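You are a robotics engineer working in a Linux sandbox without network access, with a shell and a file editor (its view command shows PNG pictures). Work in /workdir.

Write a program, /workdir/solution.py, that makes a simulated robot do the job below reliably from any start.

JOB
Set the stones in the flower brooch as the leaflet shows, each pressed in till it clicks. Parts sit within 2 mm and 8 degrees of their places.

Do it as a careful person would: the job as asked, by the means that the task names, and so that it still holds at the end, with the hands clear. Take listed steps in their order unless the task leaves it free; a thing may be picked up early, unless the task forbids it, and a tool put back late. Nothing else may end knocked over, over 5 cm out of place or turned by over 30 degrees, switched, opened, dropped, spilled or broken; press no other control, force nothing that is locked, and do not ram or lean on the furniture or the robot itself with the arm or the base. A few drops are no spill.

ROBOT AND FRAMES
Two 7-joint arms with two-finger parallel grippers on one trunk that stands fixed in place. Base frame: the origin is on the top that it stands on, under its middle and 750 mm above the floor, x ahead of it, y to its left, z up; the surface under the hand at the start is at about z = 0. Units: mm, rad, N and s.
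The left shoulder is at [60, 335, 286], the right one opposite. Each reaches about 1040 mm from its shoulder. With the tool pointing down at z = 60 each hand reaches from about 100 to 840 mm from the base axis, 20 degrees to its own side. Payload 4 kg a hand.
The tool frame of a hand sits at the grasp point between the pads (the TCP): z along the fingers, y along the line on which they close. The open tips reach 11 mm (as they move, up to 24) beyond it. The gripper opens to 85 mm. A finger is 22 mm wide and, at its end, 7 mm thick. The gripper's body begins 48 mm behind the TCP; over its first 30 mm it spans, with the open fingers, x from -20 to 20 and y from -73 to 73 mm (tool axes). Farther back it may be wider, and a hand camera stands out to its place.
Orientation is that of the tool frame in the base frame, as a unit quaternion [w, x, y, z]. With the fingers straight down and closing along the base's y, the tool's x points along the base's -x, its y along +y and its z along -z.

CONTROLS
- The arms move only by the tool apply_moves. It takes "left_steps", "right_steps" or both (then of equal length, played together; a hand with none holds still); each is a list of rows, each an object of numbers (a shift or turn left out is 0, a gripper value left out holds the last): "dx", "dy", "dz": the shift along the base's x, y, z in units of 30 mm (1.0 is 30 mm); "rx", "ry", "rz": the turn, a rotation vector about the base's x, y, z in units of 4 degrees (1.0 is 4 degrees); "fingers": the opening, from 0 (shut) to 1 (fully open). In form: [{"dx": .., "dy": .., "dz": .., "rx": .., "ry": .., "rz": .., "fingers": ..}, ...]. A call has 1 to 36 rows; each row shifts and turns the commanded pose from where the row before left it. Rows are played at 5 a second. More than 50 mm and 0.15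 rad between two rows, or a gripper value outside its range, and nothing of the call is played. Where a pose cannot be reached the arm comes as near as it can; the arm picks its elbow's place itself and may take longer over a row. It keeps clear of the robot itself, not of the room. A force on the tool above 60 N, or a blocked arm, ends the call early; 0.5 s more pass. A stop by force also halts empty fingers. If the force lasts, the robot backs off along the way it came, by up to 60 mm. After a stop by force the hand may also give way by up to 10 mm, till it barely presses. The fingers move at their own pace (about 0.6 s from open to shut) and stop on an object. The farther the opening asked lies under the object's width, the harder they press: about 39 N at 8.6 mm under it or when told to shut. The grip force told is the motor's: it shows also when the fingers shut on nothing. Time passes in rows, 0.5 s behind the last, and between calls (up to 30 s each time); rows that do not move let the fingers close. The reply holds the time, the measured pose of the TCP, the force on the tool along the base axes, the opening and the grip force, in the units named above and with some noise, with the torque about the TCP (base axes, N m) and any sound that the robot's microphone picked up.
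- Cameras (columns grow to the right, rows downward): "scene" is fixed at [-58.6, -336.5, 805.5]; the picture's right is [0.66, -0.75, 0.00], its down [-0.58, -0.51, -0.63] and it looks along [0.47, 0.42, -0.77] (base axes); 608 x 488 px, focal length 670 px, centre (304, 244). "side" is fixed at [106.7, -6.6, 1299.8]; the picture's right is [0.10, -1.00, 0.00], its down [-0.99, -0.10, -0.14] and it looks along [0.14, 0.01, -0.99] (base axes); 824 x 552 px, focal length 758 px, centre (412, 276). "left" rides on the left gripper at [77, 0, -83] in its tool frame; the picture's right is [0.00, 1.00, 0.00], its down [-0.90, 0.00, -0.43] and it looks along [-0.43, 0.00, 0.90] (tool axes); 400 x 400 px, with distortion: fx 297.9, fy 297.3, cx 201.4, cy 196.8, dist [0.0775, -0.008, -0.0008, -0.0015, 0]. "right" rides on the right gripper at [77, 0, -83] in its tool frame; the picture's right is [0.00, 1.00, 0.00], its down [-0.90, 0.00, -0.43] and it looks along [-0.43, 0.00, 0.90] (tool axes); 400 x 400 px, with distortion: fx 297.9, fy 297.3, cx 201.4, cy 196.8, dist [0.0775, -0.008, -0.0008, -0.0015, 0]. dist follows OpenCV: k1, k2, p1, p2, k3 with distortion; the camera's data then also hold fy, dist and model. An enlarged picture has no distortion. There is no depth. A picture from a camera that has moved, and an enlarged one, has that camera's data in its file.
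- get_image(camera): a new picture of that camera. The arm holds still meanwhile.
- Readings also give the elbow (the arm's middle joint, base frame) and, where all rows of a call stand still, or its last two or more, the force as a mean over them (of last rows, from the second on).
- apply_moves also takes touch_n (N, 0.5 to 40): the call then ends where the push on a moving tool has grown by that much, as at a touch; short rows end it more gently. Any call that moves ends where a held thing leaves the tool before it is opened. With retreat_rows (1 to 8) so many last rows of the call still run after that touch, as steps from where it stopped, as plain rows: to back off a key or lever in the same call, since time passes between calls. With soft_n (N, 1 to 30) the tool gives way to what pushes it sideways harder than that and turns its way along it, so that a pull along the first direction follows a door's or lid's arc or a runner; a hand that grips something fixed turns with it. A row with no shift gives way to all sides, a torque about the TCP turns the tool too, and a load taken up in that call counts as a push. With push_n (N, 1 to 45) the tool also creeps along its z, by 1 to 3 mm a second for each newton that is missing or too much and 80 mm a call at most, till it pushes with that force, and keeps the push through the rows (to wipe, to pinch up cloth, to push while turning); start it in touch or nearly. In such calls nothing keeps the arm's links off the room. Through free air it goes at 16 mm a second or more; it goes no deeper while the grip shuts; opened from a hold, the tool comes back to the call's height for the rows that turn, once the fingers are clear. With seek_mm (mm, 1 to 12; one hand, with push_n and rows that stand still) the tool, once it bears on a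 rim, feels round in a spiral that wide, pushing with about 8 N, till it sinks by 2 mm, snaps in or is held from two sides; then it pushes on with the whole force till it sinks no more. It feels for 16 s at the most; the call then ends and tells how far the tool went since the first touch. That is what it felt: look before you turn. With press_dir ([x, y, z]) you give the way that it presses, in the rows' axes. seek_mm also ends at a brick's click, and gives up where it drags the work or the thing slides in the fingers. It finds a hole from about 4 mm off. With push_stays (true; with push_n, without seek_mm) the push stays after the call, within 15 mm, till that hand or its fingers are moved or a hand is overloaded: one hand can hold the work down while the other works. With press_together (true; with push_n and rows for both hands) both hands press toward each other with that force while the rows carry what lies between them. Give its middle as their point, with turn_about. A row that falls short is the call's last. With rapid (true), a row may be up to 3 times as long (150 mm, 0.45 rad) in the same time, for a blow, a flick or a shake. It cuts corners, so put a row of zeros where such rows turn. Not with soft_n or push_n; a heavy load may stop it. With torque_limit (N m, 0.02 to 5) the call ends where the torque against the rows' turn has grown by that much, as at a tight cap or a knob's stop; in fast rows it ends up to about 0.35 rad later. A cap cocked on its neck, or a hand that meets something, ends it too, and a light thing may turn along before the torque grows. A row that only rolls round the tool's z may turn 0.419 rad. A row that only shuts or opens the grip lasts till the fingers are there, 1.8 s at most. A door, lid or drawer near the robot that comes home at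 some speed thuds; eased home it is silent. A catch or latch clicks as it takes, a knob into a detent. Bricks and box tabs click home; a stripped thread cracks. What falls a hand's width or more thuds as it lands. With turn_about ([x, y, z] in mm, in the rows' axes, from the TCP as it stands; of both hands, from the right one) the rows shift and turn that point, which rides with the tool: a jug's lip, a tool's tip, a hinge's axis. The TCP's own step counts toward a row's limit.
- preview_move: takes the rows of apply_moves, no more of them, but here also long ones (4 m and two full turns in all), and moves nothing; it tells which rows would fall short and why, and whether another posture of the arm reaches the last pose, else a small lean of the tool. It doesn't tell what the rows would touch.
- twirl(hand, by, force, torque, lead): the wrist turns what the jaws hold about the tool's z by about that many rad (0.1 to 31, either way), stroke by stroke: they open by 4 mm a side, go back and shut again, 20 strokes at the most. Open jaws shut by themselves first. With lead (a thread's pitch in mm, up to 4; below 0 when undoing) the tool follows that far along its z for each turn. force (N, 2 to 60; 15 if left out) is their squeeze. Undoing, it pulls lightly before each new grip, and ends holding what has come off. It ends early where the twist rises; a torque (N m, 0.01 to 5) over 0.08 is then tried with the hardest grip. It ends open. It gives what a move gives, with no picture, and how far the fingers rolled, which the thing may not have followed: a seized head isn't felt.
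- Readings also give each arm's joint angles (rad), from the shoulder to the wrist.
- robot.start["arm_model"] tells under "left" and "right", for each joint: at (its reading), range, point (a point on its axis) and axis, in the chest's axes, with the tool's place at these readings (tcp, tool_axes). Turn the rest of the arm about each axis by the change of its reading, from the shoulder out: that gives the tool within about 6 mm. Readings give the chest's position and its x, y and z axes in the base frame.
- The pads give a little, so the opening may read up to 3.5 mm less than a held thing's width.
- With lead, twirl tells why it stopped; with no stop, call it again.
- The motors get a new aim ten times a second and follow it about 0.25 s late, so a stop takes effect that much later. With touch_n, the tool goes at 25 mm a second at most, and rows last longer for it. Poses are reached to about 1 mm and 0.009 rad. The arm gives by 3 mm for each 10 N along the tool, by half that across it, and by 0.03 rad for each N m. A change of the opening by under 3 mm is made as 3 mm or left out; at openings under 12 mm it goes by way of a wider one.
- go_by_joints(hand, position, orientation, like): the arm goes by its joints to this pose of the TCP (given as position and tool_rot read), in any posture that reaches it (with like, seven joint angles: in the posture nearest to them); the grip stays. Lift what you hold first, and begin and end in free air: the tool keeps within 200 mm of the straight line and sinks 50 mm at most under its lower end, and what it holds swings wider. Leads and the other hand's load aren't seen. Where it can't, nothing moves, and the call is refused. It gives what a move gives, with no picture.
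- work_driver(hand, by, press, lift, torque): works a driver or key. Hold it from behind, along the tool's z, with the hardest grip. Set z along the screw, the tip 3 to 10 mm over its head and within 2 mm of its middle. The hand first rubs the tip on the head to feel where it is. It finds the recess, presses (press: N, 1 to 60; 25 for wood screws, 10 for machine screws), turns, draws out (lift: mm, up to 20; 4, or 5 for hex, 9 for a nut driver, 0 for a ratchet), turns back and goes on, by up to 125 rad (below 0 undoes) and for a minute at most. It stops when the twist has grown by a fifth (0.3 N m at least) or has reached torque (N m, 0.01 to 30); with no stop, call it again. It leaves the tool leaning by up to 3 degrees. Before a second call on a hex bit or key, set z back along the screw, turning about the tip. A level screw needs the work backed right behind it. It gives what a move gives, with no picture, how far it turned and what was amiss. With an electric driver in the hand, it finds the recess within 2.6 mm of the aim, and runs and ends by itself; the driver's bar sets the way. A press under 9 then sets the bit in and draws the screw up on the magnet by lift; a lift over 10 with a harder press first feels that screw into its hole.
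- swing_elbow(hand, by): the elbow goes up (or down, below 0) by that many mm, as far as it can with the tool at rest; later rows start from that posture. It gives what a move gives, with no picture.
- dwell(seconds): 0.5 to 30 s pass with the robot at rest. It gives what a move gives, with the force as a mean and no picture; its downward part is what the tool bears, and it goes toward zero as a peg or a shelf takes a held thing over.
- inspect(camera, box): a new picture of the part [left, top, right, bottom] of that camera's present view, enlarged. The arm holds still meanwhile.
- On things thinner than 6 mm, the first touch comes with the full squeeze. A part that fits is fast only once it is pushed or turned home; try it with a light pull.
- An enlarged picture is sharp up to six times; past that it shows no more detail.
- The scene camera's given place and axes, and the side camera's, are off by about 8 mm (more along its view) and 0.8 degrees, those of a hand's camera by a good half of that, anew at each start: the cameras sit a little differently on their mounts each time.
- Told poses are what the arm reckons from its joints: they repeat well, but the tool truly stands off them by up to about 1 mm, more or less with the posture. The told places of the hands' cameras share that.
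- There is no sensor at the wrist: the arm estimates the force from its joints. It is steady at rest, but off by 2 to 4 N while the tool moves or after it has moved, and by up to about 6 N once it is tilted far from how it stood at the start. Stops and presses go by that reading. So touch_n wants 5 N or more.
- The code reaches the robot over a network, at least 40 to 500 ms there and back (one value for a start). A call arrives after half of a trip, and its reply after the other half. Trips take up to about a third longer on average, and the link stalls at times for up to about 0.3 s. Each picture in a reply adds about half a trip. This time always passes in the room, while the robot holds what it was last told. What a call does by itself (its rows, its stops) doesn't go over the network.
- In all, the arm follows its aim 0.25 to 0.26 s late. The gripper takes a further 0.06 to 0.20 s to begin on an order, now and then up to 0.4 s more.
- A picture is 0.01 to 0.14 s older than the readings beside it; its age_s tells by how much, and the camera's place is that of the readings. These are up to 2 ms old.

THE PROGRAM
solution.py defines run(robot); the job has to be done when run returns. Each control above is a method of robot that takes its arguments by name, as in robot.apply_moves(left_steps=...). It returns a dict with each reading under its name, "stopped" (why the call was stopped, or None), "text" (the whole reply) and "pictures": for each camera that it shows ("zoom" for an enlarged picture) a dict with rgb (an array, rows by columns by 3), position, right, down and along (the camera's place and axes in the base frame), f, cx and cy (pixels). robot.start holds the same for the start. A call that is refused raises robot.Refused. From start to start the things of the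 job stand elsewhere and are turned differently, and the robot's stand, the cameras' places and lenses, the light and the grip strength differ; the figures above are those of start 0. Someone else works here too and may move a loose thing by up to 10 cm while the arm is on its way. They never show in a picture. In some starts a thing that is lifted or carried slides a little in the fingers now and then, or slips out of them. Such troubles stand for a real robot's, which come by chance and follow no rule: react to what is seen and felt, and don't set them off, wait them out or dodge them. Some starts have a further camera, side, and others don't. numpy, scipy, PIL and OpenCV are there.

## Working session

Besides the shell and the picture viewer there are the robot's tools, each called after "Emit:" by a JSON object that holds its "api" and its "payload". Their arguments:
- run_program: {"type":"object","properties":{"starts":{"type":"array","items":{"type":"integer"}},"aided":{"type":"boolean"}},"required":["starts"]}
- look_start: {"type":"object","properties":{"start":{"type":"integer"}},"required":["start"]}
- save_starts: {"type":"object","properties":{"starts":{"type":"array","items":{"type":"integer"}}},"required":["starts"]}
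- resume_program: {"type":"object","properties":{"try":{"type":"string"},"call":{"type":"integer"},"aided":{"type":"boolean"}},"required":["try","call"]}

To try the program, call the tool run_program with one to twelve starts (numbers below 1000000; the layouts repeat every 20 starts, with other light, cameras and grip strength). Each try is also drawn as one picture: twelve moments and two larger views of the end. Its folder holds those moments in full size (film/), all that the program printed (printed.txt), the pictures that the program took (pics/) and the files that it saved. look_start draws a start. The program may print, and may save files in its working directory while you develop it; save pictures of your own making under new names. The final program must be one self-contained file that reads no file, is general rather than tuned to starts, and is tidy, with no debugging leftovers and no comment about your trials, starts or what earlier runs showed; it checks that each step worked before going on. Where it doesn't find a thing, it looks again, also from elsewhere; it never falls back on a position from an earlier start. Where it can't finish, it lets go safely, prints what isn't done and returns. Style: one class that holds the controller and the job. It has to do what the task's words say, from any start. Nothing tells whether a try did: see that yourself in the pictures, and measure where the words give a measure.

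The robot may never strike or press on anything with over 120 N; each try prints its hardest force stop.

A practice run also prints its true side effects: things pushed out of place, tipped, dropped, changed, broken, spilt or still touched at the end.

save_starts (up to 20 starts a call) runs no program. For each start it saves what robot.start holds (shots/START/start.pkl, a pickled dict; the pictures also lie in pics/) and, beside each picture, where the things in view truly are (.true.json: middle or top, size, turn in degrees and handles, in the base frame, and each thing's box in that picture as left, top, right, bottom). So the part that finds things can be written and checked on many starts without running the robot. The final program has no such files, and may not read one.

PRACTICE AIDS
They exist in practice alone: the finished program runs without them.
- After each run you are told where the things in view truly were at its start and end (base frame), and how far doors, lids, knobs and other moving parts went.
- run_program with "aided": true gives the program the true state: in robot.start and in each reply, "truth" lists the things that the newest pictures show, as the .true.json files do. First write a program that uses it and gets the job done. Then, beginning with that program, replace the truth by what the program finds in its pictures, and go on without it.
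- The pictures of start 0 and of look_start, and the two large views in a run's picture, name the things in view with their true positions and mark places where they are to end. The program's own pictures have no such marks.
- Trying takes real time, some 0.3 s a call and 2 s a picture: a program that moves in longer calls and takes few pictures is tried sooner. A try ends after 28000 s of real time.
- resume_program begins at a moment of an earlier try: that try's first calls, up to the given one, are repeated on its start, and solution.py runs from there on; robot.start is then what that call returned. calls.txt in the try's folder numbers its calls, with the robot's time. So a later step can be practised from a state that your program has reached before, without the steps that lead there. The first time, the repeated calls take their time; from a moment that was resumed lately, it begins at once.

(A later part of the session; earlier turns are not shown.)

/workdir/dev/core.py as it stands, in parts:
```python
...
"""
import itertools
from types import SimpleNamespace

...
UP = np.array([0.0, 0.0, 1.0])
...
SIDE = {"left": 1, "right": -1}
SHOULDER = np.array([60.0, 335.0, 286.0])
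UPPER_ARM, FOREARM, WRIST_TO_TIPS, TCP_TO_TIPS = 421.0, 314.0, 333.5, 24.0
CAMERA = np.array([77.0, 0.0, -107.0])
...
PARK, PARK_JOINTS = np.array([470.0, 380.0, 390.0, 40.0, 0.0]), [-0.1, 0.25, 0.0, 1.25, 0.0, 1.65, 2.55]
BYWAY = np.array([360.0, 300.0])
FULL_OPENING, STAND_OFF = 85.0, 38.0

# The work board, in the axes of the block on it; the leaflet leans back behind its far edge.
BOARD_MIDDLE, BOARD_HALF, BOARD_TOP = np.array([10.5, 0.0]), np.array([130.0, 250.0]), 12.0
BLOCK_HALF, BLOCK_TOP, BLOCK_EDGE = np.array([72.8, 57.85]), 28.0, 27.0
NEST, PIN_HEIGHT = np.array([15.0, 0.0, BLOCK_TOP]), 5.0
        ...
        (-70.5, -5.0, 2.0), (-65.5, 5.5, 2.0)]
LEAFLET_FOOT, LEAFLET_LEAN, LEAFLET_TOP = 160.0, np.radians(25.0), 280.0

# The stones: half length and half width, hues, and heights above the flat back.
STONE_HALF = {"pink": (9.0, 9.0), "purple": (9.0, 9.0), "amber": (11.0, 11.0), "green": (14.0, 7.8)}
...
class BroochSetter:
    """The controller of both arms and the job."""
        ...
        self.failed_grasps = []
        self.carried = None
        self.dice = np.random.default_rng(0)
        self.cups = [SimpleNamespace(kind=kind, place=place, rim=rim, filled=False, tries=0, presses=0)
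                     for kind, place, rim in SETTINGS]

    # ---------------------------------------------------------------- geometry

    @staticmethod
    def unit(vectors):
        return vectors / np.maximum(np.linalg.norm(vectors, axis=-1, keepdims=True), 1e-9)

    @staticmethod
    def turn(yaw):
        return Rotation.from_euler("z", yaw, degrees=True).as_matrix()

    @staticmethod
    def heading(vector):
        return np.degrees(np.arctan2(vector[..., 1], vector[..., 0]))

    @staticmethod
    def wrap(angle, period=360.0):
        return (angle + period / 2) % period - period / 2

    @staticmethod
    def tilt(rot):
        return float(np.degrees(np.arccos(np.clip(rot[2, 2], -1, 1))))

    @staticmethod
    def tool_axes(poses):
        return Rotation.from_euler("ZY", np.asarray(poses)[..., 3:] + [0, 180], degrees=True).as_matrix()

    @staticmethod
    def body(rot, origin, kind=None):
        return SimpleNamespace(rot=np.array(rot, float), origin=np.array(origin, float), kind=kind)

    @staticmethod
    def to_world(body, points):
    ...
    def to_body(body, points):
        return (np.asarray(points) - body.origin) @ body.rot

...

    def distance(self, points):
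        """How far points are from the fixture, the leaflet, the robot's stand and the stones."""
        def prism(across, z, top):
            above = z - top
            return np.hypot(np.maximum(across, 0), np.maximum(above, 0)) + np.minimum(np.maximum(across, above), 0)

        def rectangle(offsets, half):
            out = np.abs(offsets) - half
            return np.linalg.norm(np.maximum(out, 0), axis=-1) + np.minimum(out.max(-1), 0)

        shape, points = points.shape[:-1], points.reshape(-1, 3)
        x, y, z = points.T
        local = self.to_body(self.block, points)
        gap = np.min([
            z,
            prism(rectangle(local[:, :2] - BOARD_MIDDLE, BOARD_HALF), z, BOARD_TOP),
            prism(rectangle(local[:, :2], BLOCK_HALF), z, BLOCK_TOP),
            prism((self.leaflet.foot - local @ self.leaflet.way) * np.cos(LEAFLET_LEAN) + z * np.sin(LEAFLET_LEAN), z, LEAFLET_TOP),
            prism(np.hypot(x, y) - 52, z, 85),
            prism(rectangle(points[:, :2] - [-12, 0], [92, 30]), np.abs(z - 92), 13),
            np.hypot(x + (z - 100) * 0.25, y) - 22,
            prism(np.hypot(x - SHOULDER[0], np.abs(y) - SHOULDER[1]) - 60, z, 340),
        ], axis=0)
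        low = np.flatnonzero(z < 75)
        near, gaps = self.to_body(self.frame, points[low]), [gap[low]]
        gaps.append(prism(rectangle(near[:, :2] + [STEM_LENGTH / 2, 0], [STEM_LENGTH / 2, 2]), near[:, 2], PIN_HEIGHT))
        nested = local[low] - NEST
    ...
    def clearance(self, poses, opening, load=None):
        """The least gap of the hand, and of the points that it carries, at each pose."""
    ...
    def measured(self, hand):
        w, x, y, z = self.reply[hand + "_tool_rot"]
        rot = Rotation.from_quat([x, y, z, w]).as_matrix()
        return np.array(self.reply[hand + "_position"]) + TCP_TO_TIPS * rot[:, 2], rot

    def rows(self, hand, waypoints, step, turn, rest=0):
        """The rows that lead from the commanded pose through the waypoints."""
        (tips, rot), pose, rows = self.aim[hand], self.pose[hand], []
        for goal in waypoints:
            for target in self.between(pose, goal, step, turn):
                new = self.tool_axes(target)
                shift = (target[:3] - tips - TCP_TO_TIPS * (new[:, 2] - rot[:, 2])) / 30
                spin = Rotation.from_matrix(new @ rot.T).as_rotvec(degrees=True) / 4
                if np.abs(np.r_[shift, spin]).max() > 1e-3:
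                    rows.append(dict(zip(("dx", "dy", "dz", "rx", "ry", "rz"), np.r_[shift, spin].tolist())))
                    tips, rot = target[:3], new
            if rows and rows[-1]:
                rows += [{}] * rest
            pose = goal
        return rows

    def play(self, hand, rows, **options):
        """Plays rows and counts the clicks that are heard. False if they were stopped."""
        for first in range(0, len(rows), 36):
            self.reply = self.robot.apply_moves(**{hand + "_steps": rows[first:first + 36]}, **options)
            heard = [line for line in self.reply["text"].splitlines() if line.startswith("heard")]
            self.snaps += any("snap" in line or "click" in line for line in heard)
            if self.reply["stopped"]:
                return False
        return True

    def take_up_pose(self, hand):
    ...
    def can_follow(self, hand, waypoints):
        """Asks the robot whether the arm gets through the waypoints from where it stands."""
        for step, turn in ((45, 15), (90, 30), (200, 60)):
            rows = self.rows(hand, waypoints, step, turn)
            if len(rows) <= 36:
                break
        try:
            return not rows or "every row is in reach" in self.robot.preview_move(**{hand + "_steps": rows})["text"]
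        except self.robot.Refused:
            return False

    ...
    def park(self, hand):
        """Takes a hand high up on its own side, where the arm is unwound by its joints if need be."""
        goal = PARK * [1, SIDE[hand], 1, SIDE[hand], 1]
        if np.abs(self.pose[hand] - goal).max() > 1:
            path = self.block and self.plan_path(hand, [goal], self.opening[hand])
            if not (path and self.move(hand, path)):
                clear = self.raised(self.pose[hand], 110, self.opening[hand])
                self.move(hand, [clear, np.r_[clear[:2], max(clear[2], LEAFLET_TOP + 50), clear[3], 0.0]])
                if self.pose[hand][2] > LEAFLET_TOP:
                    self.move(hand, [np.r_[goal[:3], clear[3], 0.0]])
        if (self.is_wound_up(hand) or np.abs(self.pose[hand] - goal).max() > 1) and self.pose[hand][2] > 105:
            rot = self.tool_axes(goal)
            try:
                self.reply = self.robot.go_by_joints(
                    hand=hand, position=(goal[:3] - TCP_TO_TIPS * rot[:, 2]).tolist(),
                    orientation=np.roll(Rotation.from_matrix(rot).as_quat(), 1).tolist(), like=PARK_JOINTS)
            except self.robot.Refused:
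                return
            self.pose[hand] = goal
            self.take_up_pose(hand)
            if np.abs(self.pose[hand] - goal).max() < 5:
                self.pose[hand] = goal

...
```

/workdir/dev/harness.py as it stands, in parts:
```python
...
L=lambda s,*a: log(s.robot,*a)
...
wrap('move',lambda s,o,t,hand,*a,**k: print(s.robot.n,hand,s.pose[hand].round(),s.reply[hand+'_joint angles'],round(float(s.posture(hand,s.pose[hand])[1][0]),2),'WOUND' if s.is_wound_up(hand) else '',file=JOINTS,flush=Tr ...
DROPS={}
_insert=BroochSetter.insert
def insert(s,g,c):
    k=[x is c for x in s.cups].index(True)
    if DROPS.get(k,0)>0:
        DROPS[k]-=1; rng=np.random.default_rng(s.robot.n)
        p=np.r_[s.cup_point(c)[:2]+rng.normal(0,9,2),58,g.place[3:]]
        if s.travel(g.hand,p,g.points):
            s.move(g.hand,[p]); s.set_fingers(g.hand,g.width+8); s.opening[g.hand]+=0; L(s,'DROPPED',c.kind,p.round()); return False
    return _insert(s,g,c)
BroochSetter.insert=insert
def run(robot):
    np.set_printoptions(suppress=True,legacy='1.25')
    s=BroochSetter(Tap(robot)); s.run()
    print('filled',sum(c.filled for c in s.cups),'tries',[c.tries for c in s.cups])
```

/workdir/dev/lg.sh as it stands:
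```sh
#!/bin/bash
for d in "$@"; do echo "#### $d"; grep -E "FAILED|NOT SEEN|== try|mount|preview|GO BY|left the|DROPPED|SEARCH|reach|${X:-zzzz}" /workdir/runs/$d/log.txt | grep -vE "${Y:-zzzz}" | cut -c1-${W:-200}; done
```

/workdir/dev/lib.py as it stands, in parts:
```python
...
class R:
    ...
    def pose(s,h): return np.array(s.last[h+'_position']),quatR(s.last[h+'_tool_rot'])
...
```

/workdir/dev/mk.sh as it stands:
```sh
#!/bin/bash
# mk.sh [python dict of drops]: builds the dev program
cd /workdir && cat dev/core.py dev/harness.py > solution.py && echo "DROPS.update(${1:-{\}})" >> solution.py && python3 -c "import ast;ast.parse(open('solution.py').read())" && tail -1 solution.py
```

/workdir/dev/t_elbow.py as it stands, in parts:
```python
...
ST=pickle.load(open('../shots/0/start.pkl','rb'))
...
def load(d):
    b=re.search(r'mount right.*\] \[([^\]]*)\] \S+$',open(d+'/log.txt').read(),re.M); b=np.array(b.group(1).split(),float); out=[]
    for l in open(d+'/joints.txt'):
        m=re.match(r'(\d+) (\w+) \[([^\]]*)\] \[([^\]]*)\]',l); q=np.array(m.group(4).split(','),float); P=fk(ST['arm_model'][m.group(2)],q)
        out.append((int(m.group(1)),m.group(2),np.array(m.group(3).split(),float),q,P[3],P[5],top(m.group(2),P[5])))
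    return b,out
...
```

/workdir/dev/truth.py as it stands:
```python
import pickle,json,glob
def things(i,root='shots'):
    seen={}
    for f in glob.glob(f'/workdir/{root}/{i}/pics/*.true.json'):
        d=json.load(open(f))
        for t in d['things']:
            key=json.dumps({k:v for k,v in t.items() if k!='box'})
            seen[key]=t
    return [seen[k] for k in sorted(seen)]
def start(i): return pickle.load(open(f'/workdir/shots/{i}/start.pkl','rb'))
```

```bash
cd /workdir/dev; cp core.py core_v21.py; python - <<'E'
s=open('core.py').read()
def rep(a,b,n=1):
    global s
    assert s.count(a)==n,(a,s.count(a))
    s=s.replace(a,b)
rep("UPPER_ARM, FOREARM, WRIST_TO_TIPS, TCP_TO_TIPS = 421.0, 314.0, 333.5, 24.0","UPPER_ARM, FOREARM, WRIST_TO_TIPS, TCP_TO_TIPS, ARM_RADIUS = 421.0, 314.0, 333.5, 24.0, 55.0")
rep("FULL_OPENING, STAND_OFF = 85.0, 38.0\n",'FULL_OPENING, STAND_OFF = 85.0, 38.0\nROW_KEYS, MOST_ROWS = ("dx", "dy", "dz", "rx", "ry", "rz"), 36\n')
rep("# The work board, in the axes of the block on it; the leaflet leans back behind its far edge.\n",
    "# The work board, in the axes of the block on it; the leaflet leans back behind its far edge.\n# The arms keep within ROOM, ahead and to the left, which leaves a margin to the walls.\n")
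rep("LEAFLET_FOOT, LEAFLET_LEAN, LEAFLET_TOP = 160.0, np.radians(25.0), 280.0\n","LEAFLET_FOOT, LEAFLET_LEAN, LEAFLET_TOP = 160.0, np.radians(25.0), 280.0\nROOM = np.array([395.0, 590.0])\n")
rep("How far points are from the fixture, the leaflet, the robot's stand and the stones.","How far points are from the walls, the fixture, the leaflet, the robot's stand and the stones.")
rep("""            z,
            prism(rectangle(local[:, :2] - BOARD_MIDDLE""","""            z,
            (ROOM - local[:, :2]).min(axis=1),
            prism(rectangle(local[:, :2] - BOARD_MIDDLE""")
rep('dict(zip(("dx", "dy", "dz", "rx", "ry", "rz"), np.r_[shift, spin].tolist()))','dict(zip(ROW_KEYS, np.r_[shift, spin].tolist()))')
rep("            if len(rows) <= 36:","            if len(rows) <= MOST_ROWS:")
rep('''    def play(self, hand, rows, **options):
        """Plays rows and counts the clicks that are heard. False if they were stopped."""
        for first in range(0, len(rows), 36):
            self.reply = self.robot.apply_moves(**{hand + "_steps": rows[first:first + 36]}, **options)
            heard = [line for line in self.reply["text"].splitlines() if line.startswith("heard")]
            self.snaps += any("snap" in line or "click" in line for line in heard)
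            if self.reply["stopped"]:
                return False
        return True
''','''    def links(self, hand, joints):
        """The places of an arm's joints and of its TCP, and the joints' axes."""
        model = self.robot.start["arm_model"][hand]
        points, axes = np.vstack([model["point"], model["tcp"]]).astype(float), np.array(model["axis"], float)
        turns = Rotation.from_rotvec(axes * (joints - model["at"])[:, None]).as_matrix()
        for joint in reversed(range(len(axes))):
            points[joint:] = points[joint] + (points[joint:] - points[joint]) @ turns[joint].T
            axes[joint:] = axes[joint:] @ turns[joint].T
        return points + self.robot.start["chest position"], axes

    def free_rows(self, hand, rows):
        """For how many rows the elbow and the forearm stay clear, as the joints follow with their least motion."""
        if not self.block:
            return len(rows)
        twists = np.array([[row.get(key, 0.0) for key in ROW_KEYS] for row in rows + [{}]]) * np.repeat([0.03, np.radians(4)], 3)
        joints, arm = np.array(self.reply[hand + "_joint angles"], float), []
        for twist in np.repeat(twists / 4, 4, axis=0):
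            points, axes = self.links(hand, joints)
            arm.append([points[3], (points[3] + points[5]) / 2])
            jacobian = np.c_[np.cross(axes, points[-1] - points[:-1]) / 1000, axes].T
            joints += jacobian.T @ np.linalg.solve(jacobian @ jacobian.T + 1e-5 * np.eye(6), twist)
        gaps = self.distance(np.array(arm[::4])).min(axis=1) - ARM_RADIUS
        return int(np.cumprod(gaps[1:] > min(gaps[0] - 1, 0)).sum())

    def take_reply(self, reply):
        """Keeps a move's readings, counts the clicks that were heard and tells of any knock of an arm."""
        self.reply, lines = reply, reply["text"].splitlines()
        self.snaps += any(line.startswith("heard") and ("snap" in line or "click" in line) for line in lines)
        for line in lines:
            if "leant on" in line or "was blocked" in line:
                print(f"An arm touched something: {line}")

    def raise_elbow(self, hand):
        """Swings an elbow up to its highest place, with the tool at rest."""
        with contextlib.suppress(self.robot.Refused):
            self.take_reply(self.robot.swing_elbow(hand=hand, by=300.0))

    def play(self, hand, rows, **options):
        """Plays rows, raising the elbow wherever it would stray too far. False if they were stopped."""
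        while rows:
            count = self.free_rows(hand, rows[:MOST_ROWS])
            if count < min(len(rows), MOST_ROWS):
                self.raise_elbow(hand)
                count = self.free_rows(hand, rows[:MOST_ROWS])
            if not count:
                return False
            self.take_reply(self.robot.apply_moves(**{hand + "_steps": rows[:count]}, **options))
            if self.reply["stopped"]:
                return False
            rows = rows[count:]
        return True
''')
rep('''                self.reply = self.robot.go_by_joints(
                    hand=hand, position=(goal[:3] - TCP_TO_TIPS * rot[:, 2]).tolist(),
                    orientation=np.roll(Rotation.from_matrix(rot).as_quat(), 1).tolist(), like=PARK_JOINTS)
''','''                self.take_reply(self.robot.go_by_joints(
                    hand=hand, position=(goal[:3] - TCP_TO_TIPS * rot[:, 2]).tolist(),
                    orientation=np.roll(Rotation.from_matrix(rot).as_quat(), 1).tolist(), like=PARK_JOINTS))
''')
rep("import itertools\n","import contextlib\nimport itertools\n")
open('core.py','w').write(s)

h=open('harness.py').read()
h=h.replace("DROPS={}\n","""DROPS={}
def _elb(s,hand):
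    e=np.array(s.reply[hand+'_elbow']); return e.round(), (round(float(s.distance(e[None])[0]-ARM_RADIUS)) if s.block else None)
_re=BroochSetter.raise_elbow
def raise_elbow(s,hand):
    a,t0,(p0,r0)=_elb(s,hand),s.reply['clock'],s.measured(hand); w=s.reply[hand+'_grip_width']; _re(s,hand); p1,r1=s.measured(hand)
    L(s,'ELBOW UP',hand,a,'->',_elb(s,hand),'tool moved',round(float(np.linalg.norm(p1-p0)),1),round(float(np.linalg.norm(r1-r0)),3),'grip',w,s.reply[hand+'_grip_width'],'s',round(s.reply['clock']-t0,1),s.reply['stopped'])
BroochSetter.raise_elbow=raise_elbow
GAP=[999]
def _tr(s,o,t,r):
    if s.block: GAP[0]=min(GAP[0],*(_elb(s,h)[1] for h in SIDE))
wrap('take_reply',_tr)
""")
h=h.replace("print('filled',sum(c.filled for c in s.cups),'tries',[c.tries for c in s.cups])","print('filled',sum(c.filled for c in s.cups),'tries',[c.tries for c in s.cups],'least elbow gap',GAP[0])")
open('harness.py','w').write(h)
E
sed -i 's/reach|\${X/reach|leant|blocked|ELBOW|${X/' lg.sh; cat lg.sh | tail -1 | cut -c1-200; sed -n 1,30p off.py
cat > t_guard.py <<'E'
from t_elbow import *
from types import SimpleNamespace as S
import time
B=core.BroochSetter
def setter(b):
    s=B(S(start=ST)); s.block=s.body(np.eye(3),b); s.frame=s.body(np.eye(3),b+core.NEST); return s
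b,o=load('../runs/022_start335'); s=setter(b); d={x[0]:x for x in o}
print(s.links('left',d[239][3])[0][3],d[239][4])
for a,c in ((238,d[239][2]),(287,np.array([470,380,390,40,0.]))):
    s.pose['left']=d[a][2]; s.aim['left']=(d[a][2][:3],s.tool_axes(d[a][2])); s.reply={'left_joint angles':d[a][3]}
    rows=s.rows('left',[c],42,7.5); t=time.time(); print(a,len(rows),'free',s.free_rows('left',rows),round(time.time()-t,3))
worst=[]
for r in sorted(glob.glob('../runs/018_*')+glob.glob('../runs/02[12]_*')):
    b,o=load(r); s=setter(b)
    for n,h,p,q,e,w,t in o:
        worst.append((round(s.distance(np.array([e,(e+w)/2])).min()-55),round(s.distance(np.array([t,(t+w)/2])).min()-55),round(float(s.clearance(p,85)[0])) if p[2]>200 else 99,r[8:],n,h,p.tolist(),e.round().tolist()))
for w in [w for w in sorted(worst) if '335' not in w[3]][:8]: print(*w)
print('on top:'); [print(*w) for w in sorted(worst,key=lambda w:w[1])[:3]]
print('hand high up:'); [print(*w) for w in sorted(worst,key=lambda w:w[2])[:4]]
E
python t_guard.py
```

```text
for d in "$@"; do echo "#### $d"; grep -E "FAILED|NOT SEEN|== try|mount|preview|GO BY|left the|DROPPED|SEARCH|reach|leant|blocked|ELBOW|${X:-zzzz}" /workdir/runs/$d/log.txt | grep -vE "${Y:-zzzz}" | c
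import sys,pickle,numpy as np,cv2
sys.path.insert(0,'/workdir/dev')
from types import SimpleNamespace
import truth
from core import *
np.set_printoptions(suppress=True,linewidth=200)
def make(i=13):
    s=BroochSetter(SimpleNamespace(start=truth.start(i%20)))
    return s
def view(v):
    v=SimpleNamespace(**v); v.rgb=v.rgb.astype(np.float32)
    return BroochSetter.with_edges(v)
def bgr(v,k=1):
    im=np.clip(v.rgb,0,255).astype(np.uint8)[:,:,::-1].copy()
    return cv2.resize(im,None,fx=k,fy=k,interpolation=cv2.INTER_CUBIC) if k!=1 else im
def grid(ims,n,path='/workdir/dev/v.png'):
    ims=list(ims); ims+=[ims[0]*0]*(-len(ims)%n)
    cv2.imwrite(path,np.vstack([np.hstack(ims[i:i+n]) for i in range(0,len(ims),n)]))
BroochSetter.sided=staticmethod(lambda hand,pose: pose*[1,SIDE[hand],1,SIDE[hand],1])
[360.1 534.6 498.2] [360.3 534.5 498.2]
238 14 free 11 0.007
287 11 free 1 0.005
-30 121 84 018_start15 278 left [470.0, 380.0, 390.0, 40.0, 0.0] [200.0, 515.0, 637.0]
-16 122 84 018_start15 371 left [470.0, 380.0, 390.0, 40.0, 0.0] [191.0, 500.0, 648.0]
-11 119 83 021_start322 199 left [470.0, 380.0, 390.0, 40.0, 0.0] [184.0, 494.0, 653.0]
2 158 99 021_start322 294 left [433.0, 313.0, 83.0, 60.0, 0.0] [262.0, 481.0, 622.0]
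14 23 99 018_start109 254 right [221.0, 155.0, 39.0, -195.0, 52.0] [-12.0, 30.0, 491.0]
14 48 99 018_start15 255 left [261.0, -155.0, 21.0, 195.0, 52.0] [-11.0, -37.0, 480.0]
15 23 99 022_start334 260 left [220.0, -154.0, 39.0, 195.0, 52.0] [-11.0, -31.0, 491.0]
16 -6 99 018_start109 257 right [171.0, 169.0, 61.0, -195.0, 52.0] [-10.0, 31.0, 491.0]
on top:
17 -29 99 018_start104 315 left [-24.0, -109.0, 51.0, 15.0, -12.0] [65.0, 40.0, 591.0]
16 -6 99 018_start109 257 right [171.0, 169.0, 61.0, -195.0, 52.0] [-10.0, 31.0, 491.0]
19 -6 99 022_start329 285 right [170.0, 169.0, 61.0, -195.0, 52.0] [-7.0, 31.0, 492.0]
hand high up:
156 174 14 018_start118 4 right [512.0, -265.0, 330.0, 0.0, 0.0] [237.0, -419.0, 657.0]
22 70 28 022_start331 2 left [470.0, 380.0, 390.0, 0.0, 0.0] [159.0, 412.0, 686.0]
23 71 30 022_start328 2 left [470.0, 380.0, 390.0, 0.0, 0.0] [159.0, 412.0, 686.0]
156 166 30 022_start337 1 left [544.0, 21.0, 330.0, 0.0, 0.0] [303.0, 218.0, 611.0]
```

```bash
cd /workdir/runs; cat 0*/log.txt | grep -oE "the arm would [a-z ']+" | sort | uniq -c; grep -hE "would meet" 0*/log.txt | grep -v "other arm" | cut -c1-220 | head -5; cd ../dev; python - <<'E'
from t_elbow import *
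from types import SimpleNamespace as S
B=core.BroochSetter; out=[]
for r in sorted(glob.glob('../runs/0[12][0-9]_*/joints.txt')):
    try: b,o=load(r[:-11])
    except Exception: continue
    for n,h,p,q,e,w,t in o:
        out.append((round(np.hypot(e[0]+(e[2]-100)*.25,e[1])-22-55),r[8:-11],n,h,p.tolist(),e.round().tolist()))
print(len({x[1] for x in out}))
for x in sorted(out)[:8]: print(*x)
E
```

```text
     21 the arm would meet the other arm
      1 the arm would meet the robot's body
[37]     preview: left hand would fall short: row 4, 5 (row 4: the arm would meet the robot's body; short by 25.0 mm and 0.105 rad; another posture of the arm reaches t
46
13 014_start14 222 left [260.0, -155.0, 21.0, 195.0, 52.0] [-12.0, -37.0, 480.0]
14 018_start109 254 right [221.0, 155.0, 39.0, -195.0, 52.0] [-12.0, 30.0, 491.0]
14 018_start15 255 left [261.0, -155.0, 21.0, 195.0, 52.0] [-11.0, -37.0, 480.0]
15 013_start4 396 right [269.0, 149.0, 59.0, -165.0, 30.0] [-41.0, -47.0, 581.0]
15 014_start14 221 left [260.0, -154.0, 39.0, 195.0, 52.0] [-11.0, -30.0, 493.0]
15 022_start334 260 left [220.0, -154.0, 39.0, 195.0, 52.0] [-11.0, -31.0, 491.0]
15 022_start335 353 left [261.0, -154.0, 39.0, 195.0, 52.0] [-11.0, -30.0, 493.0]
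16 015_start3 360 left [291.0, -206.0, 20.0, 180.0, 52.0] [-10.0, -33.0, 486.0]
```

```bash
cd /workdir/dev; python - <<'E'
s=open('core.py').read()
def rep(a,b,n=1):
    global s
    assert s.count(a)==n,(a,s.count(a))
    s=s.replace(a,b)
rep('''    def distance(self, points):
        """How far points are from the walls, the fixture, the leaflet, the robot's stand and the stones."""
        def prism(across, z, top):
            above = z - top
            return np.hypot(np.maximum(across, 0), np.maximum(above, 0)) + np.minimum(np.maximum(across, above), 0)

        def rectangle(offsets, half):
            out = np.abs(offsets) - half
            return np.linalg.norm(np.maximum(out, 0), axis=-1) + np.minimum(out.max(-1), 0)

        shape, points = points.shape[:-1], points.reshape(-1, 3)
''','''    @staticmethod
    def prism(across, z, top):
        """The distance to an upright prism, from the distance to its outline."""
        above = z - top
        return np.hypot(np.maximum(across, 0), np.maximum(above, 0)) + np.minimum(np.maximum(across, above), 0)

    @staticmethod
    def rectangle(offsets, half):
        out = np.abs(offsets) - half
        return np.linalg.norm(np.maximum(out, 0), axis=-1) + np.minimum(out.max(-1), 0)

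    def room_distance(self, points):
        """How far points are from the table, the walls and the leaflet."""
        local, z = self.to_body(self.block, points), points[..., 2]
        before = (self.leaflet.foot - local @ self.leaflet.way) * np.cos(LEAFLET_LEAN) + z * np.sin(LEAFLET_LEAN)
        return np.min([z, (ROOM - local[..., :2]).min(axis=-1), self.prism(before, z, LEAFLET_TOP)], axis=0)

    def distance(self, points):
        """How far points are from the room, the fixture, the robot's stand and the stones."""
        prism, rectangle = self.prism, self.rectangle
        shape, points = points.shape[:-1], points.reshape(-1, 3)
''')
rep("""            z,
            (ROOM - local[:, :2]).min(axis=1),
""","""            self.room_distance(points),
""")
rep("""            prism((self.leaflet.foot - local @ self.leaflet.way) * np.cos(LEAFLET_LEAN) + z * np.sin(LEAFLET_LEAN), z, LEAFLET_TOP),
""","")
rep("gaps = self.distance(np.array(arm[::4]))","gaps = self.room_distance(np.array(arm[::4]))")
open('core.py','w').write(s)
h=open('harness.py').read().replace("s.distance(e[None])","s.room_distance(e[None])"); open('harness.py','w').write(h)
E
sed -i 's/s\.distance(/s.room_distance(/g' t_guard.py; python t_guard.py | sed -n '2,14p'; ./mk.sh
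```

```text
238 14 free 11 0.006
287 11 free 1 0.005
-30 121 84 018_start15 278 left [470.0, 380.0, 390.0, 40.0, 0.0] [200.0, 515.0, 637.0]
-16 122 84 018_start15 371 left [470.0, 380.0, 390.0, 40.0, 0.0] [191.0, 500.0, 648.0]
-11 119 83 021_start322 199 left [470.0, 380.0, 390.0, 40.0, 0.0] [184.0, 494.0, 653.0]
2 158 99 021_start322 294 left [433.0, 313.0, 83.0, 60.0, 0.0] [262.0, 481.0, 622.0]
17 132 99 018_start109 267 right [261.0, 146.0, 46.0, -14.0, 52.0] [468.0, -227.0, 264.0]
21 136 99 018_start109 271 right [246.0, 150.0, 37.0, -14.0, 52.0] [467.0, -225.0, 257.0]
22 70 28 022_start331 2 left [470.0, 380.0, 390.0, 0.0, 0.0] [159.0, 412.0, 686.0]
23 71 30 022_start328 2 left [470.0, 380.0, 390.0, 0.0, 0.0] [159.0, 412.0, 686.0]
on top:
22 70 28 022_start331 2 left [470.0, 380.0, 390.0, 0.0, 0.0] [159.0, 412.0, 686.0]
76 70 33 022_start331 184 left [470.0, 380.0, 390.0, 40.0, 0.0] [161.0, 334.0, 694.0]
DROPS.update({})
```

Emit:
{"api": "run_program", "payload": {"starts": [335,355,348,351,342], "aided": true}}

```text
start 335: the program ran to its end; ended at 574 s after 359 calls; force stops 0; side effects: none; picture: runs/023_start335/film.png
truly, at the start (base frame, mm): petal stone middle [323.0, 174.0, 18.0], turned -21.0 degrees; petal stone middle [261.0, 134.0, 18.0], turned -82.0 degrees; petal stone middle [394.0, -219.0, 18.0], turned -78.0 degrees; petal stone middle [290.0, -172.0, 18.0], turned -37.0 degrees; petal stone middle [392.0, -29.0, 18.0], turned 28.0 degrees; petal stone middle [407.0, 227.0, 6.0], turned 42.0 degrees; centre stone middle [280.0, 27.0, 18.0], turned 106.0 degrees; leaf stone middle [204.0, -196.0, 18.0], turned 86.0 degrees; brooch leaflet middle [552.0, -99.0, 133.0], turned -89.0 degrees; brooch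 frame middle [286.0, -50.0, 33.0], turned -90.0 degrees; brooch work board middle [300.0, -50.0, 17.0], turned -90.0 degrees; bead hank middle [593.0, 405.0, 17.0], turned 4.0 degrees; spare tape roll middle [600.0, -570.0, 24.0], turned 90.0 degrees
truly, at the end (base frame, mm): petal stone middle [307.0, -78.0, 37.0], turned 0.0 degrees; petal stone middle [282.0, -64.0, 37.0], turned -89.0 degrees; petal stone middle [281.0, -35.0, 37.0], turned -91.0 degrees; petal stone middle [306.0, -20.0, 37.0], turned -28.0 degrees; petal stone middle [332.0, -34.0, 37.0], turned 31.0 degrees; petal stone middle [332.0, -63.0, 37.0], turned -89.0 degrees; centre stone middle [307.0, -49.0, 40.0], turned 91.0 degrees; leaf stone middle [249.0, -71.0, 37.0], turned 91.0 degrees; bead hank middle [593.0, 405.0, 17.0], turned 4.0 degrees; sample bead tub middle [590.0, 450.0, 23.0], turned -86.0 degrees; bead hank middle [587.0, 495.0, 17.0], turned 4.0 degrees; brooch leaflet middle [552.0, -99.0, 133.0], turned -89.0 degrees
filled 8 tries [0, 0, 0, 0, 0, 0, 0, 0] least elbow gap 6

start 355: the program ran to its end; ended at 564 s after 354 calls; force stops 0; side effects: none; picture: runs/023_start355/film.png
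truly, at the start (base frame, mm): petal stone middle [323.0, 174.0, 18.0], turned -21.0 degrees; petal stone middle [261.0, 134.0, 18.0], turned -82.0 degrees; petal stone middle [394.0, -219.0, 18.0], turned -78.0 degrees; petal stone middle [290.0, -172.0, 18.0], turned -37.0 degrees; petal stone middle [392.0, -29.0, 18.0], turned 28.0 degrees; petal stone middle [407.0, 227.0, 6.0], turned 42.0 degrees; centre stone middle [280.0, 27.0, 18.0], turned 106.0 degrees; leaf stone middle [204.0, -196.0, 18.0], turned 86.0 degrees; brooch leaflet middle [552.0, -99.0, 133.0], turned -89.0 degrees; brooch frame middle [286.0, -50.0, 33.0], turned -90.0 degrees; brooch work board middle [300.0, -50.0, 17.0], turned -90.0 degrees; spare tape roll middle [600.0, -570.0, 24.0], turned 90.0 degrees
truly, at the end (base frame, mm): petal stone middle [304.0, -80.0, 37.0], turned 0.0 degrees; petal stone middle [279.0, -65.0, 37.0], turned -90.0 degrees; petal stone middle [280.0, -36.0, 37.0], turned -90.0 degrees; petal stone middle [305.0, -22.0, 37.0], turned -31.0 degrees; petal stone middle [330.0, -37.0, 37.0], turned 29.0 degrees; petal stone middle [330.0, -66.0, 37.0], turned 59.0 degrees; centre stone middle [305.0, -51.0, 40.0], turned 89.0 degrees; leaf stone middle [246.0, -71.0, 37.0], turned 89.0 degrees; bead hank middle [593.0, 405.0, 17.0], turned 4.0 degrees; sample bead tub middle [590.0, 450.0, 23.0], turned -86.0 degrees; bead hank middle [587.0, 495.0, 17.0], turned 4.0 degrees; brooch leaflet middle [552.0, -99.0, 133.0], turned -89.0 degrees
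filled 8 tries [0, 0, 0, 0, 0, 0, 0, 0] least elbow gap -23

start 348: the program ran to its end; ended at 661 s after 358 calls; force stops 0; side effects: none; picture: runs/023_start348/film.png
truly, at the start (base frame, mm): petal stone middle [386.0, 122.0, 18.0], turned 46.0 degrees; petal stone middle [240.0, -32.0, 18.0], turned 53.0 degrees; petal stone middle [392.0, -197.0, 18.0], turned 133.0 degrees; petal stone middle [385.0, 40.0, 18.0], turned 36.0 degrees; petal stone middle [323.0, -202.0, 18.0], turned -117.0 degrees; petal stone middle [216.0, 122.0, 18.0], turned 27.0 degrees; centre stone middle [422.0, 82.0, 18.0], turned -19.0 degrees; leaf stone middle [108.0, -84.0, 6.0], turned 14.0 degrees; brooch leaflet middle [558.0, -162.0, 133.0], turned -87.0 degrees; brooch frame middle [286.0, -100.0, 33.0], turned -90.0 degrees; brooch work board middle [300.0, -100.0, 17.0], turned -90.0 degrees; bead hank middle [593.0, 355.0, 17.0], turned 4.0 degrees; sample bead tub middle [590.0, 400.0, 23.0], turned -86.0 degrees; bead hank middle [587.0, 445.0, 17.0], turned 4.0 degrees
truly, at the end (base frame, mm): petal stone middle [308.0, -129.0, 37.0], turned 90.0 degrees; petal stone middle [333.0, -114.0, 37.0], turned -60.0 degrees; petal stone middle [282.0, -86.0, 37.0], turned 150.0 degrees; petal stone middle [308.0, -71.0, 37.0], turned 30.0 degrees; petal stone middle [333.0, -85.0, 37.0], turned -120.0 degrees; petal stone middle [282.0, -115.0, 37.0], turned 30.0 degrees; centre stone middle [308.0, -100.0, 40.0], turned 0.0 degrees; leaf stone middle [250.0, -121.0, 37.0], turned 90.0 degrees; brooch leaflet middle [558.0, -162.0, 133.0], turned -87.0 degrees; bead hank middle [593.0, 355.0, 17.0], turned 4.0 degrees; bead hank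 middle [587.0, 445.0, 17.0], turned 4.0 degrees; sample bead tub middle [590.0, 400.0, 23.0], turned -86.0 degrees
filled 8 tries [0, 0, 2, 1, 0, 0, 0, 0] least elbow gap 78

start 351: the program ran to its end; ended at 541 s after 338 calls; force stops 0; side effects: none; picture: runs/023_start351/film.png
truly, at the start (base frame, mm): petal stone middle [363.0, 14.0, 18.0], turned 41.0 degrees; petal stone middle [163.0, -27.0, 18.0], turned -178.0 degrees; petal stone middle [288.0, -221.0, 18.0], turned -43.0 degrees; petal stone middle [359.0, -160.0, 18.0], turned -15.0 degrees; petal stone middle [330.0, -35.0, 18.0], turned 25.0 degrees; petal stone middle [146.0, 5.0, 18.0], turned 87.0 degrees; centre stone middle [239.0, 72.0, 18.0], turned -116.0 degrees; leaf stone middle [38.0, -148.0, 6.0], turned -165.0 degrees; brooch leaflet middle [504.0, -46.0, 133.0], turned -88.0 degrees; bead hank middle [543.0, 355.0, 17.0], turned 4.0 degrees; brooch frame middle [236.0, -100.0, 33.0], turned -90.0 degrees; sample bead tub middle [540.0, 400.0, 23.0], turned -86.0 degrees; brooch work board middle [250.0, -100.0, 17.0], turned -90.0 degrees; bead hank middle [537.0, 445.0, 17.0], turned 4.0 degrees
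truly, at the end (base frame, mm): petal stone middle [231.0, -86.0, 37.0], turned 60.0 degrees; petal stone middle [257.0, -72.0, 37.0], turned 180.0 degrees; petal stone middle [256.0, -130.0, 37.0], turned -31.0 degrees; petal stone middle [231.0, -115.0, 37.0], turned -30.0 degrees; petal stone middle [282.0, -86.0, 37.0], turned 30.0 degrees; petal stone middle [281.0, -115.0, 37.0], turned 90.0 degrees; centre stone middle [256.0, -101.0, 40.0], turned -120.0 degrees; leaf stone middle [198.0, -121.0, 37.0], turned -91.0 degrees; bead hank middle [543.0, 355.0, 17.0], turned 4.0 degrees; sample bead tub middle [540.0, 400.0, 23.0], turned -86.0 degrees; bead hank middle [537.0, 445.0, 17.0], turned 4.0 degrees
filled 8 tries [0, 1, 1, 0, 0, 0, 0, 0] least elbow gap 51

start 342: the program ran to its end; ended at 723 s after 404 calls; force stops 0; side effects: none; picture: runs/023_start342/film.png
truly, at the start (base frame, mm): petal stone middle [458.0, 117.0, 6.0], turned 106.0 degrees; petal stone middle [198.0, 84.0, 18.0], turned 103.0 degrees; petal stone middle [395.0, -125.0, 18.0], turned -165.0 degrees; petal stone middle [391.0, 88.0, 18.0], turned 131.0 degrees; petal stone middle [318.0, 121.0, 18.0], turned -20.0 degrees; petal stone middle [392.0, 247.0, 6.0], turned -112.0 degrees; centre stone middle [302.0, 82.0, 18.0], turned 123.0 degrees; leaf stone middle [212.0, -209.0, 18.0], turned -54.0 degrees; brooch leaflet middle [576.0, -7.0, 133.0], turned -90.0 degrees; brooch frame middle [286.0, -50.0, 33.0], turned -90.0 degrees; brooch work board middle [300.0, -50.0, 17.0], turned -90.0 degrees; bead hank middle [593.0, 405.0, 17.0], turned 4.0 degrees; sample bead tub middle [590.0, 450.0, 23.0], turned -86.0 degrees; bead hank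 middle [587.0, 495.0, 17.0], turned 4.0 degrees
truly, at the end (base frame, mm): petal stone middle [307.0, -80.0, 37.0], turned 149.0 degrees; petal stone middle [308.0, -22.0, 37.0], turned 90.0 degrees; petal stone middle [333.0, -36.0, 37.0], turned 180.0 degrees; petal stone middle [282.0, -65.0, 37.0], turned 120.0 degrees; petal stone middle [282.0, -36.0, 37.0], turned 30.0 degrees; petal stone middle [333.0, -65.0, 37.0], turned -91.0 degrees; centre stone middle [308.0, -51.0, 40.0], turned 120.0 degrees; leaf stone middle [249.0, -71.0, 37.0], turned -91.0 degrees; bead hank middle [593.0, 405.0, 17.0], turned 4.0 degrees; sample bead tub middle [590.0, 450.0, 23.0], turned -86.0 degrees; bead hank middle [587.0, 495.0, 17.0], turned 4.0 degrees
filled 8 tries [0, 0, 2, 0, 0, 0, 0, 0] least elbow gap 28
```

```bash
cd /workdir/dev; Y="True filled|GO BY|mount|== try .* True" W=210 ./lg.sh 023_start335 023_start355 023_start348 023_start351 023_start342; grep -A3 swing_elbow ../runs/023_start355/log.txt | cut -c1-250 | head; awk '$2=="left" && $1>225 && $1<275' ../runs/023_start355/joints.txt
```

```text
#### 023_start335
[239]      swing_elbow ['left hand out of reach, approached as far as the arm can: row 1']
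[239] ELBOW UP left (array([175.,   9., 532.]), 455) -> (array([252.,  71., 556.]), 378) tool moved 0.1 0.0 grip 17.8 17.8 s 1.8 None
[241]      swing_elbow ['left hand out of reach, approached as far as the arm can: row 1']
[241] ELBOW UP left (array([318., 459., 592.]), 27) -> (array([304., 364., 627.]), 122) tool moved 0.9 0.003 grip 17.8 17.8 s 2.2 None
[245]      swing_elbow ['left hand out of reach, approached as far as the arm can: row 1']
[245] ELBOW UP left (array([382., 480., 511.]), 6) -> (array([392., 421., 528.]), 65) tool moved 0.2 0.0 grip 25.5 25.5 s 1.4 None
#### 023_start355
[235]     preview: left hand would fall short: row 2, 3, 4, 5, 6, 7, 8 (row 2: the arm would meet the other arm; short by 19.0 mm and 0.244 rad; another posture of the a
[236]     preview: left hand would fall short: row 2, 3, 4 (row 2: the arm would meet the other arm; short by 29.0 mm and 0.244 rad; another posture of the arm reaches t
[256]      swing_elbow ['left hand out of reach, approached as far as the arm can: row 1']
[256] ELBOW UP left (array([ 23., -28., 504.]), 449) -> (array([ 56., -26., 510.]), 455) tool moved 0.2 0.0 grip 26.0 26.0 s 1.4 None
[258]      swing_elbow ['left hand out of reach, approached as far as the arm can: row 1']
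[258] ELBOW UP left (array([246., 507., 619.]), -23) -> (array([145., 386., 694.]), 98) tool moved 0.6 0.003 grip 26.0 26.0 s 2.3 None
#### 023_start348
[136]   pick FAILED 28.4 0.1
[136] == try 2 pink False  t=232
[140] EXAMINE FAILED pink [388. 122.  18.] 0.25
[140] == try 2 pink False  t=236
[187]   pick FAILED 28.4 0.1
[187] == try 3 purple False  t=322
#### 023_start351
[104]   pick FAILED 28.4 0.1
[104] == try 1 pink False  t=154
[139] EXAMINE FAILED pink [ 289. -222.   18.] 0.25
[139] == try 2 pink False  t=208
#### 023_start342
[150] EXAMINE FAILED pink [ 259. -156.   19.] -1.0
[150] == try 2 pink False  t=255
[197]      apply_moves ['stopped in row 6 (left hand): the held thing left the tool; the commanded pose is now the measured one']
[204] EXAMINE FAILED pink [ 257. -157.   19.] -1.0
[204] == try 2 pink False  t=362
[211]      swing_elbow ['left hand out of reach, approached as far as the arm can: row 1']
[211] ELBOW UP left (array([328., 456., 585.]), 28) -> (array([142., 328., 699.]), 156) tool moved 0.8 0.0 grip 0.0 0.0 s 4.1 None
[220] SEARCH BLOCK None
[256]      swing_elbow ['left hand out of reach, approached as far as the arm can: row 1']
[256] ELBOW UP left (array([ 23., -28., 504.]), 449) -> (array([ 56., -26., 510.]), 455) tool moved 0.2 0.0 grip 26.0 26.0 s 1.4 None
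[258]      swing_elbow ['left hand out of reach, approached as far as the arm can: row 1']
[258] ELBOW UP left (array([246., 507., 619.]), -23) -> (array([145., 386., 694.]), 98) tool moved 0.6 0.003 grip 26.0 26.0 s 2.3 None
[266] pose purple mid [ 331.  -158.5   18.3] tilt 0 yaw -14 low 12.0 merit 91/0.79 | truth [[331.0, -159.0, 18.0], 46.0, 0] 2.8s
[267]   plan ('right', [333.9, -161.3, 16.4, -44.3, 0.0], 28.0, 'SET', [332.7, -66.8, 36.8, -30.5, 0.0], 0.0) 0.2s
226 left [401. 207.  35.  72. -45.] [1.18, 0.887, 0.403, 1.904, 0.457, 0.883, 0.656] 0.0 
228 left [410. 233.   9.  72. -45.] [1.145, 0.941, 0.419, 1.951, 0.492, 0.773, 0.63] 0.0 
230 left [406. 221.  25.  72. -45.] [1.159, 0.904, 0.407, 1.93, 0.48, 0.834, 0.642] 0.0 
231 left [ 260. -156.   39.  195.   52.] [1.77, 1.056, 0.185, 1.443, 0.761, 1.154, -2.412] 0.08 
232 left [ 260. -156.   21.  195.   52.] [1.772, 1.089, 0.187, 1.438, 0.761, 1.131, -2.429] 0.13 
234 left [ 260. -156.   61.  195.   52.] [1.77, 1.014, 0.188, 1.445, 0.749, 1.182, -2.381] 0.03 
238 left [ 193. -197.   86.  210.    0.] [1.194, 0.757, -0.222, 1.419, 0.176, 0.988, -1.979] 0.0 
242 left [ 290. -141.   67.  210.    0.] [0.983, 0.749, -0.213, 1.517, 0.178, 0.901, -1.777] 0.0 
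246 left [ 282. -150.   52.  195.  -30.] [0.574, 1.014, -0.559, 1.299, -0.021, 1.117, -1.201] 0.0 
248 left [ 263. -155.   20.  195.  -30.] [0.602, 1.052, -0.546, 1.349, -0.019, 1.023, -1.201] 0.0 
250 left [ 272. -153.   38.  195.  -30.] [0.592, 1.026, -0.55, 1.325, -0.026, 1.072, -1.201] 0.0 
251 left [ 340. -156.   39.  195.   52.] [1.688, 1.065, 0.302, 1.445, 0.744, 1.023, -2.293] 0.0 
252 left [ 339. -156.   21.  195.   52.] [1.689, 1.098, 0.304, 1.44, 0.742, 1.004, -2.314] 0.03 
254 left [ 339. -156.   61.  195.   52.] [1.689, 1.019, 0.305, 1.454, 0.737, 1.044, -2.262] 0.0 
259 left [470. 380. 390.  40.   0.] [-0.744, 0.374, -0.977, 1.215, 0.307, 1.707, 2.283] 0.21 
```

```bash
cd /workdir/dev; python - <<'E'
s=open('core.py').read()
def rep(a,b,n=1):
    global s
    assert s.count(a)==n,(a,s.count(a))
    s=s.replace(a,b)
rep('''        gaps = self.room_distance(np.array(arm[::4])).min(axis=1) - ARM_RADIUS
        return int(np.cumprod(gaps[1:] > min(gaps[0] - 1, 0)).sum())
''','''        arm = np.array(arm[::4])
        gaps = self.room_distance(arm).min(axis=1) - ARM_RADIUS
        steps = np.linalg.norm(np.diff(arm[:, 0], axis=0), axis=1)
        doubt = 0.15 * (np.cumsum(steps) - steps)
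        return int(np.cumprod(gaps[1:] - doubt > min(gaps[0] - 1, 0)).sum())
''')
rep('''counts the clicks that were heard and tells of any knock of an arm."""''','''counts the clicks that were heard and tells of knocks and slips."""''')
rep('''            if "leant on" in line or "was blocked" in line:
                print(f"An arm touched something: {line}")
''','''            if any(mishap in line for mishap in MISHAPS):
                print(f"Mishap: {line}")
''')
rep('ROW_KEYS, MOST_ROWS = ("dx", "dy", "dz", "rx", "ry", "rz"), 36\n','ROW_KEYS, MOST_ROWS = ("dx", "dy", "dz", "rx", "ry", "rz"), 36\nMISHAPS = ("leant on", "was blocked", "left the tool", "thud")\n')
open('core.py','w').write(s)
E
python t_guard.py | sed -n '2,3p'; ./mk.sh
```

```text
238 14 free 10 0.005
287 11 free 1 0.004
DROPS.update({})
```

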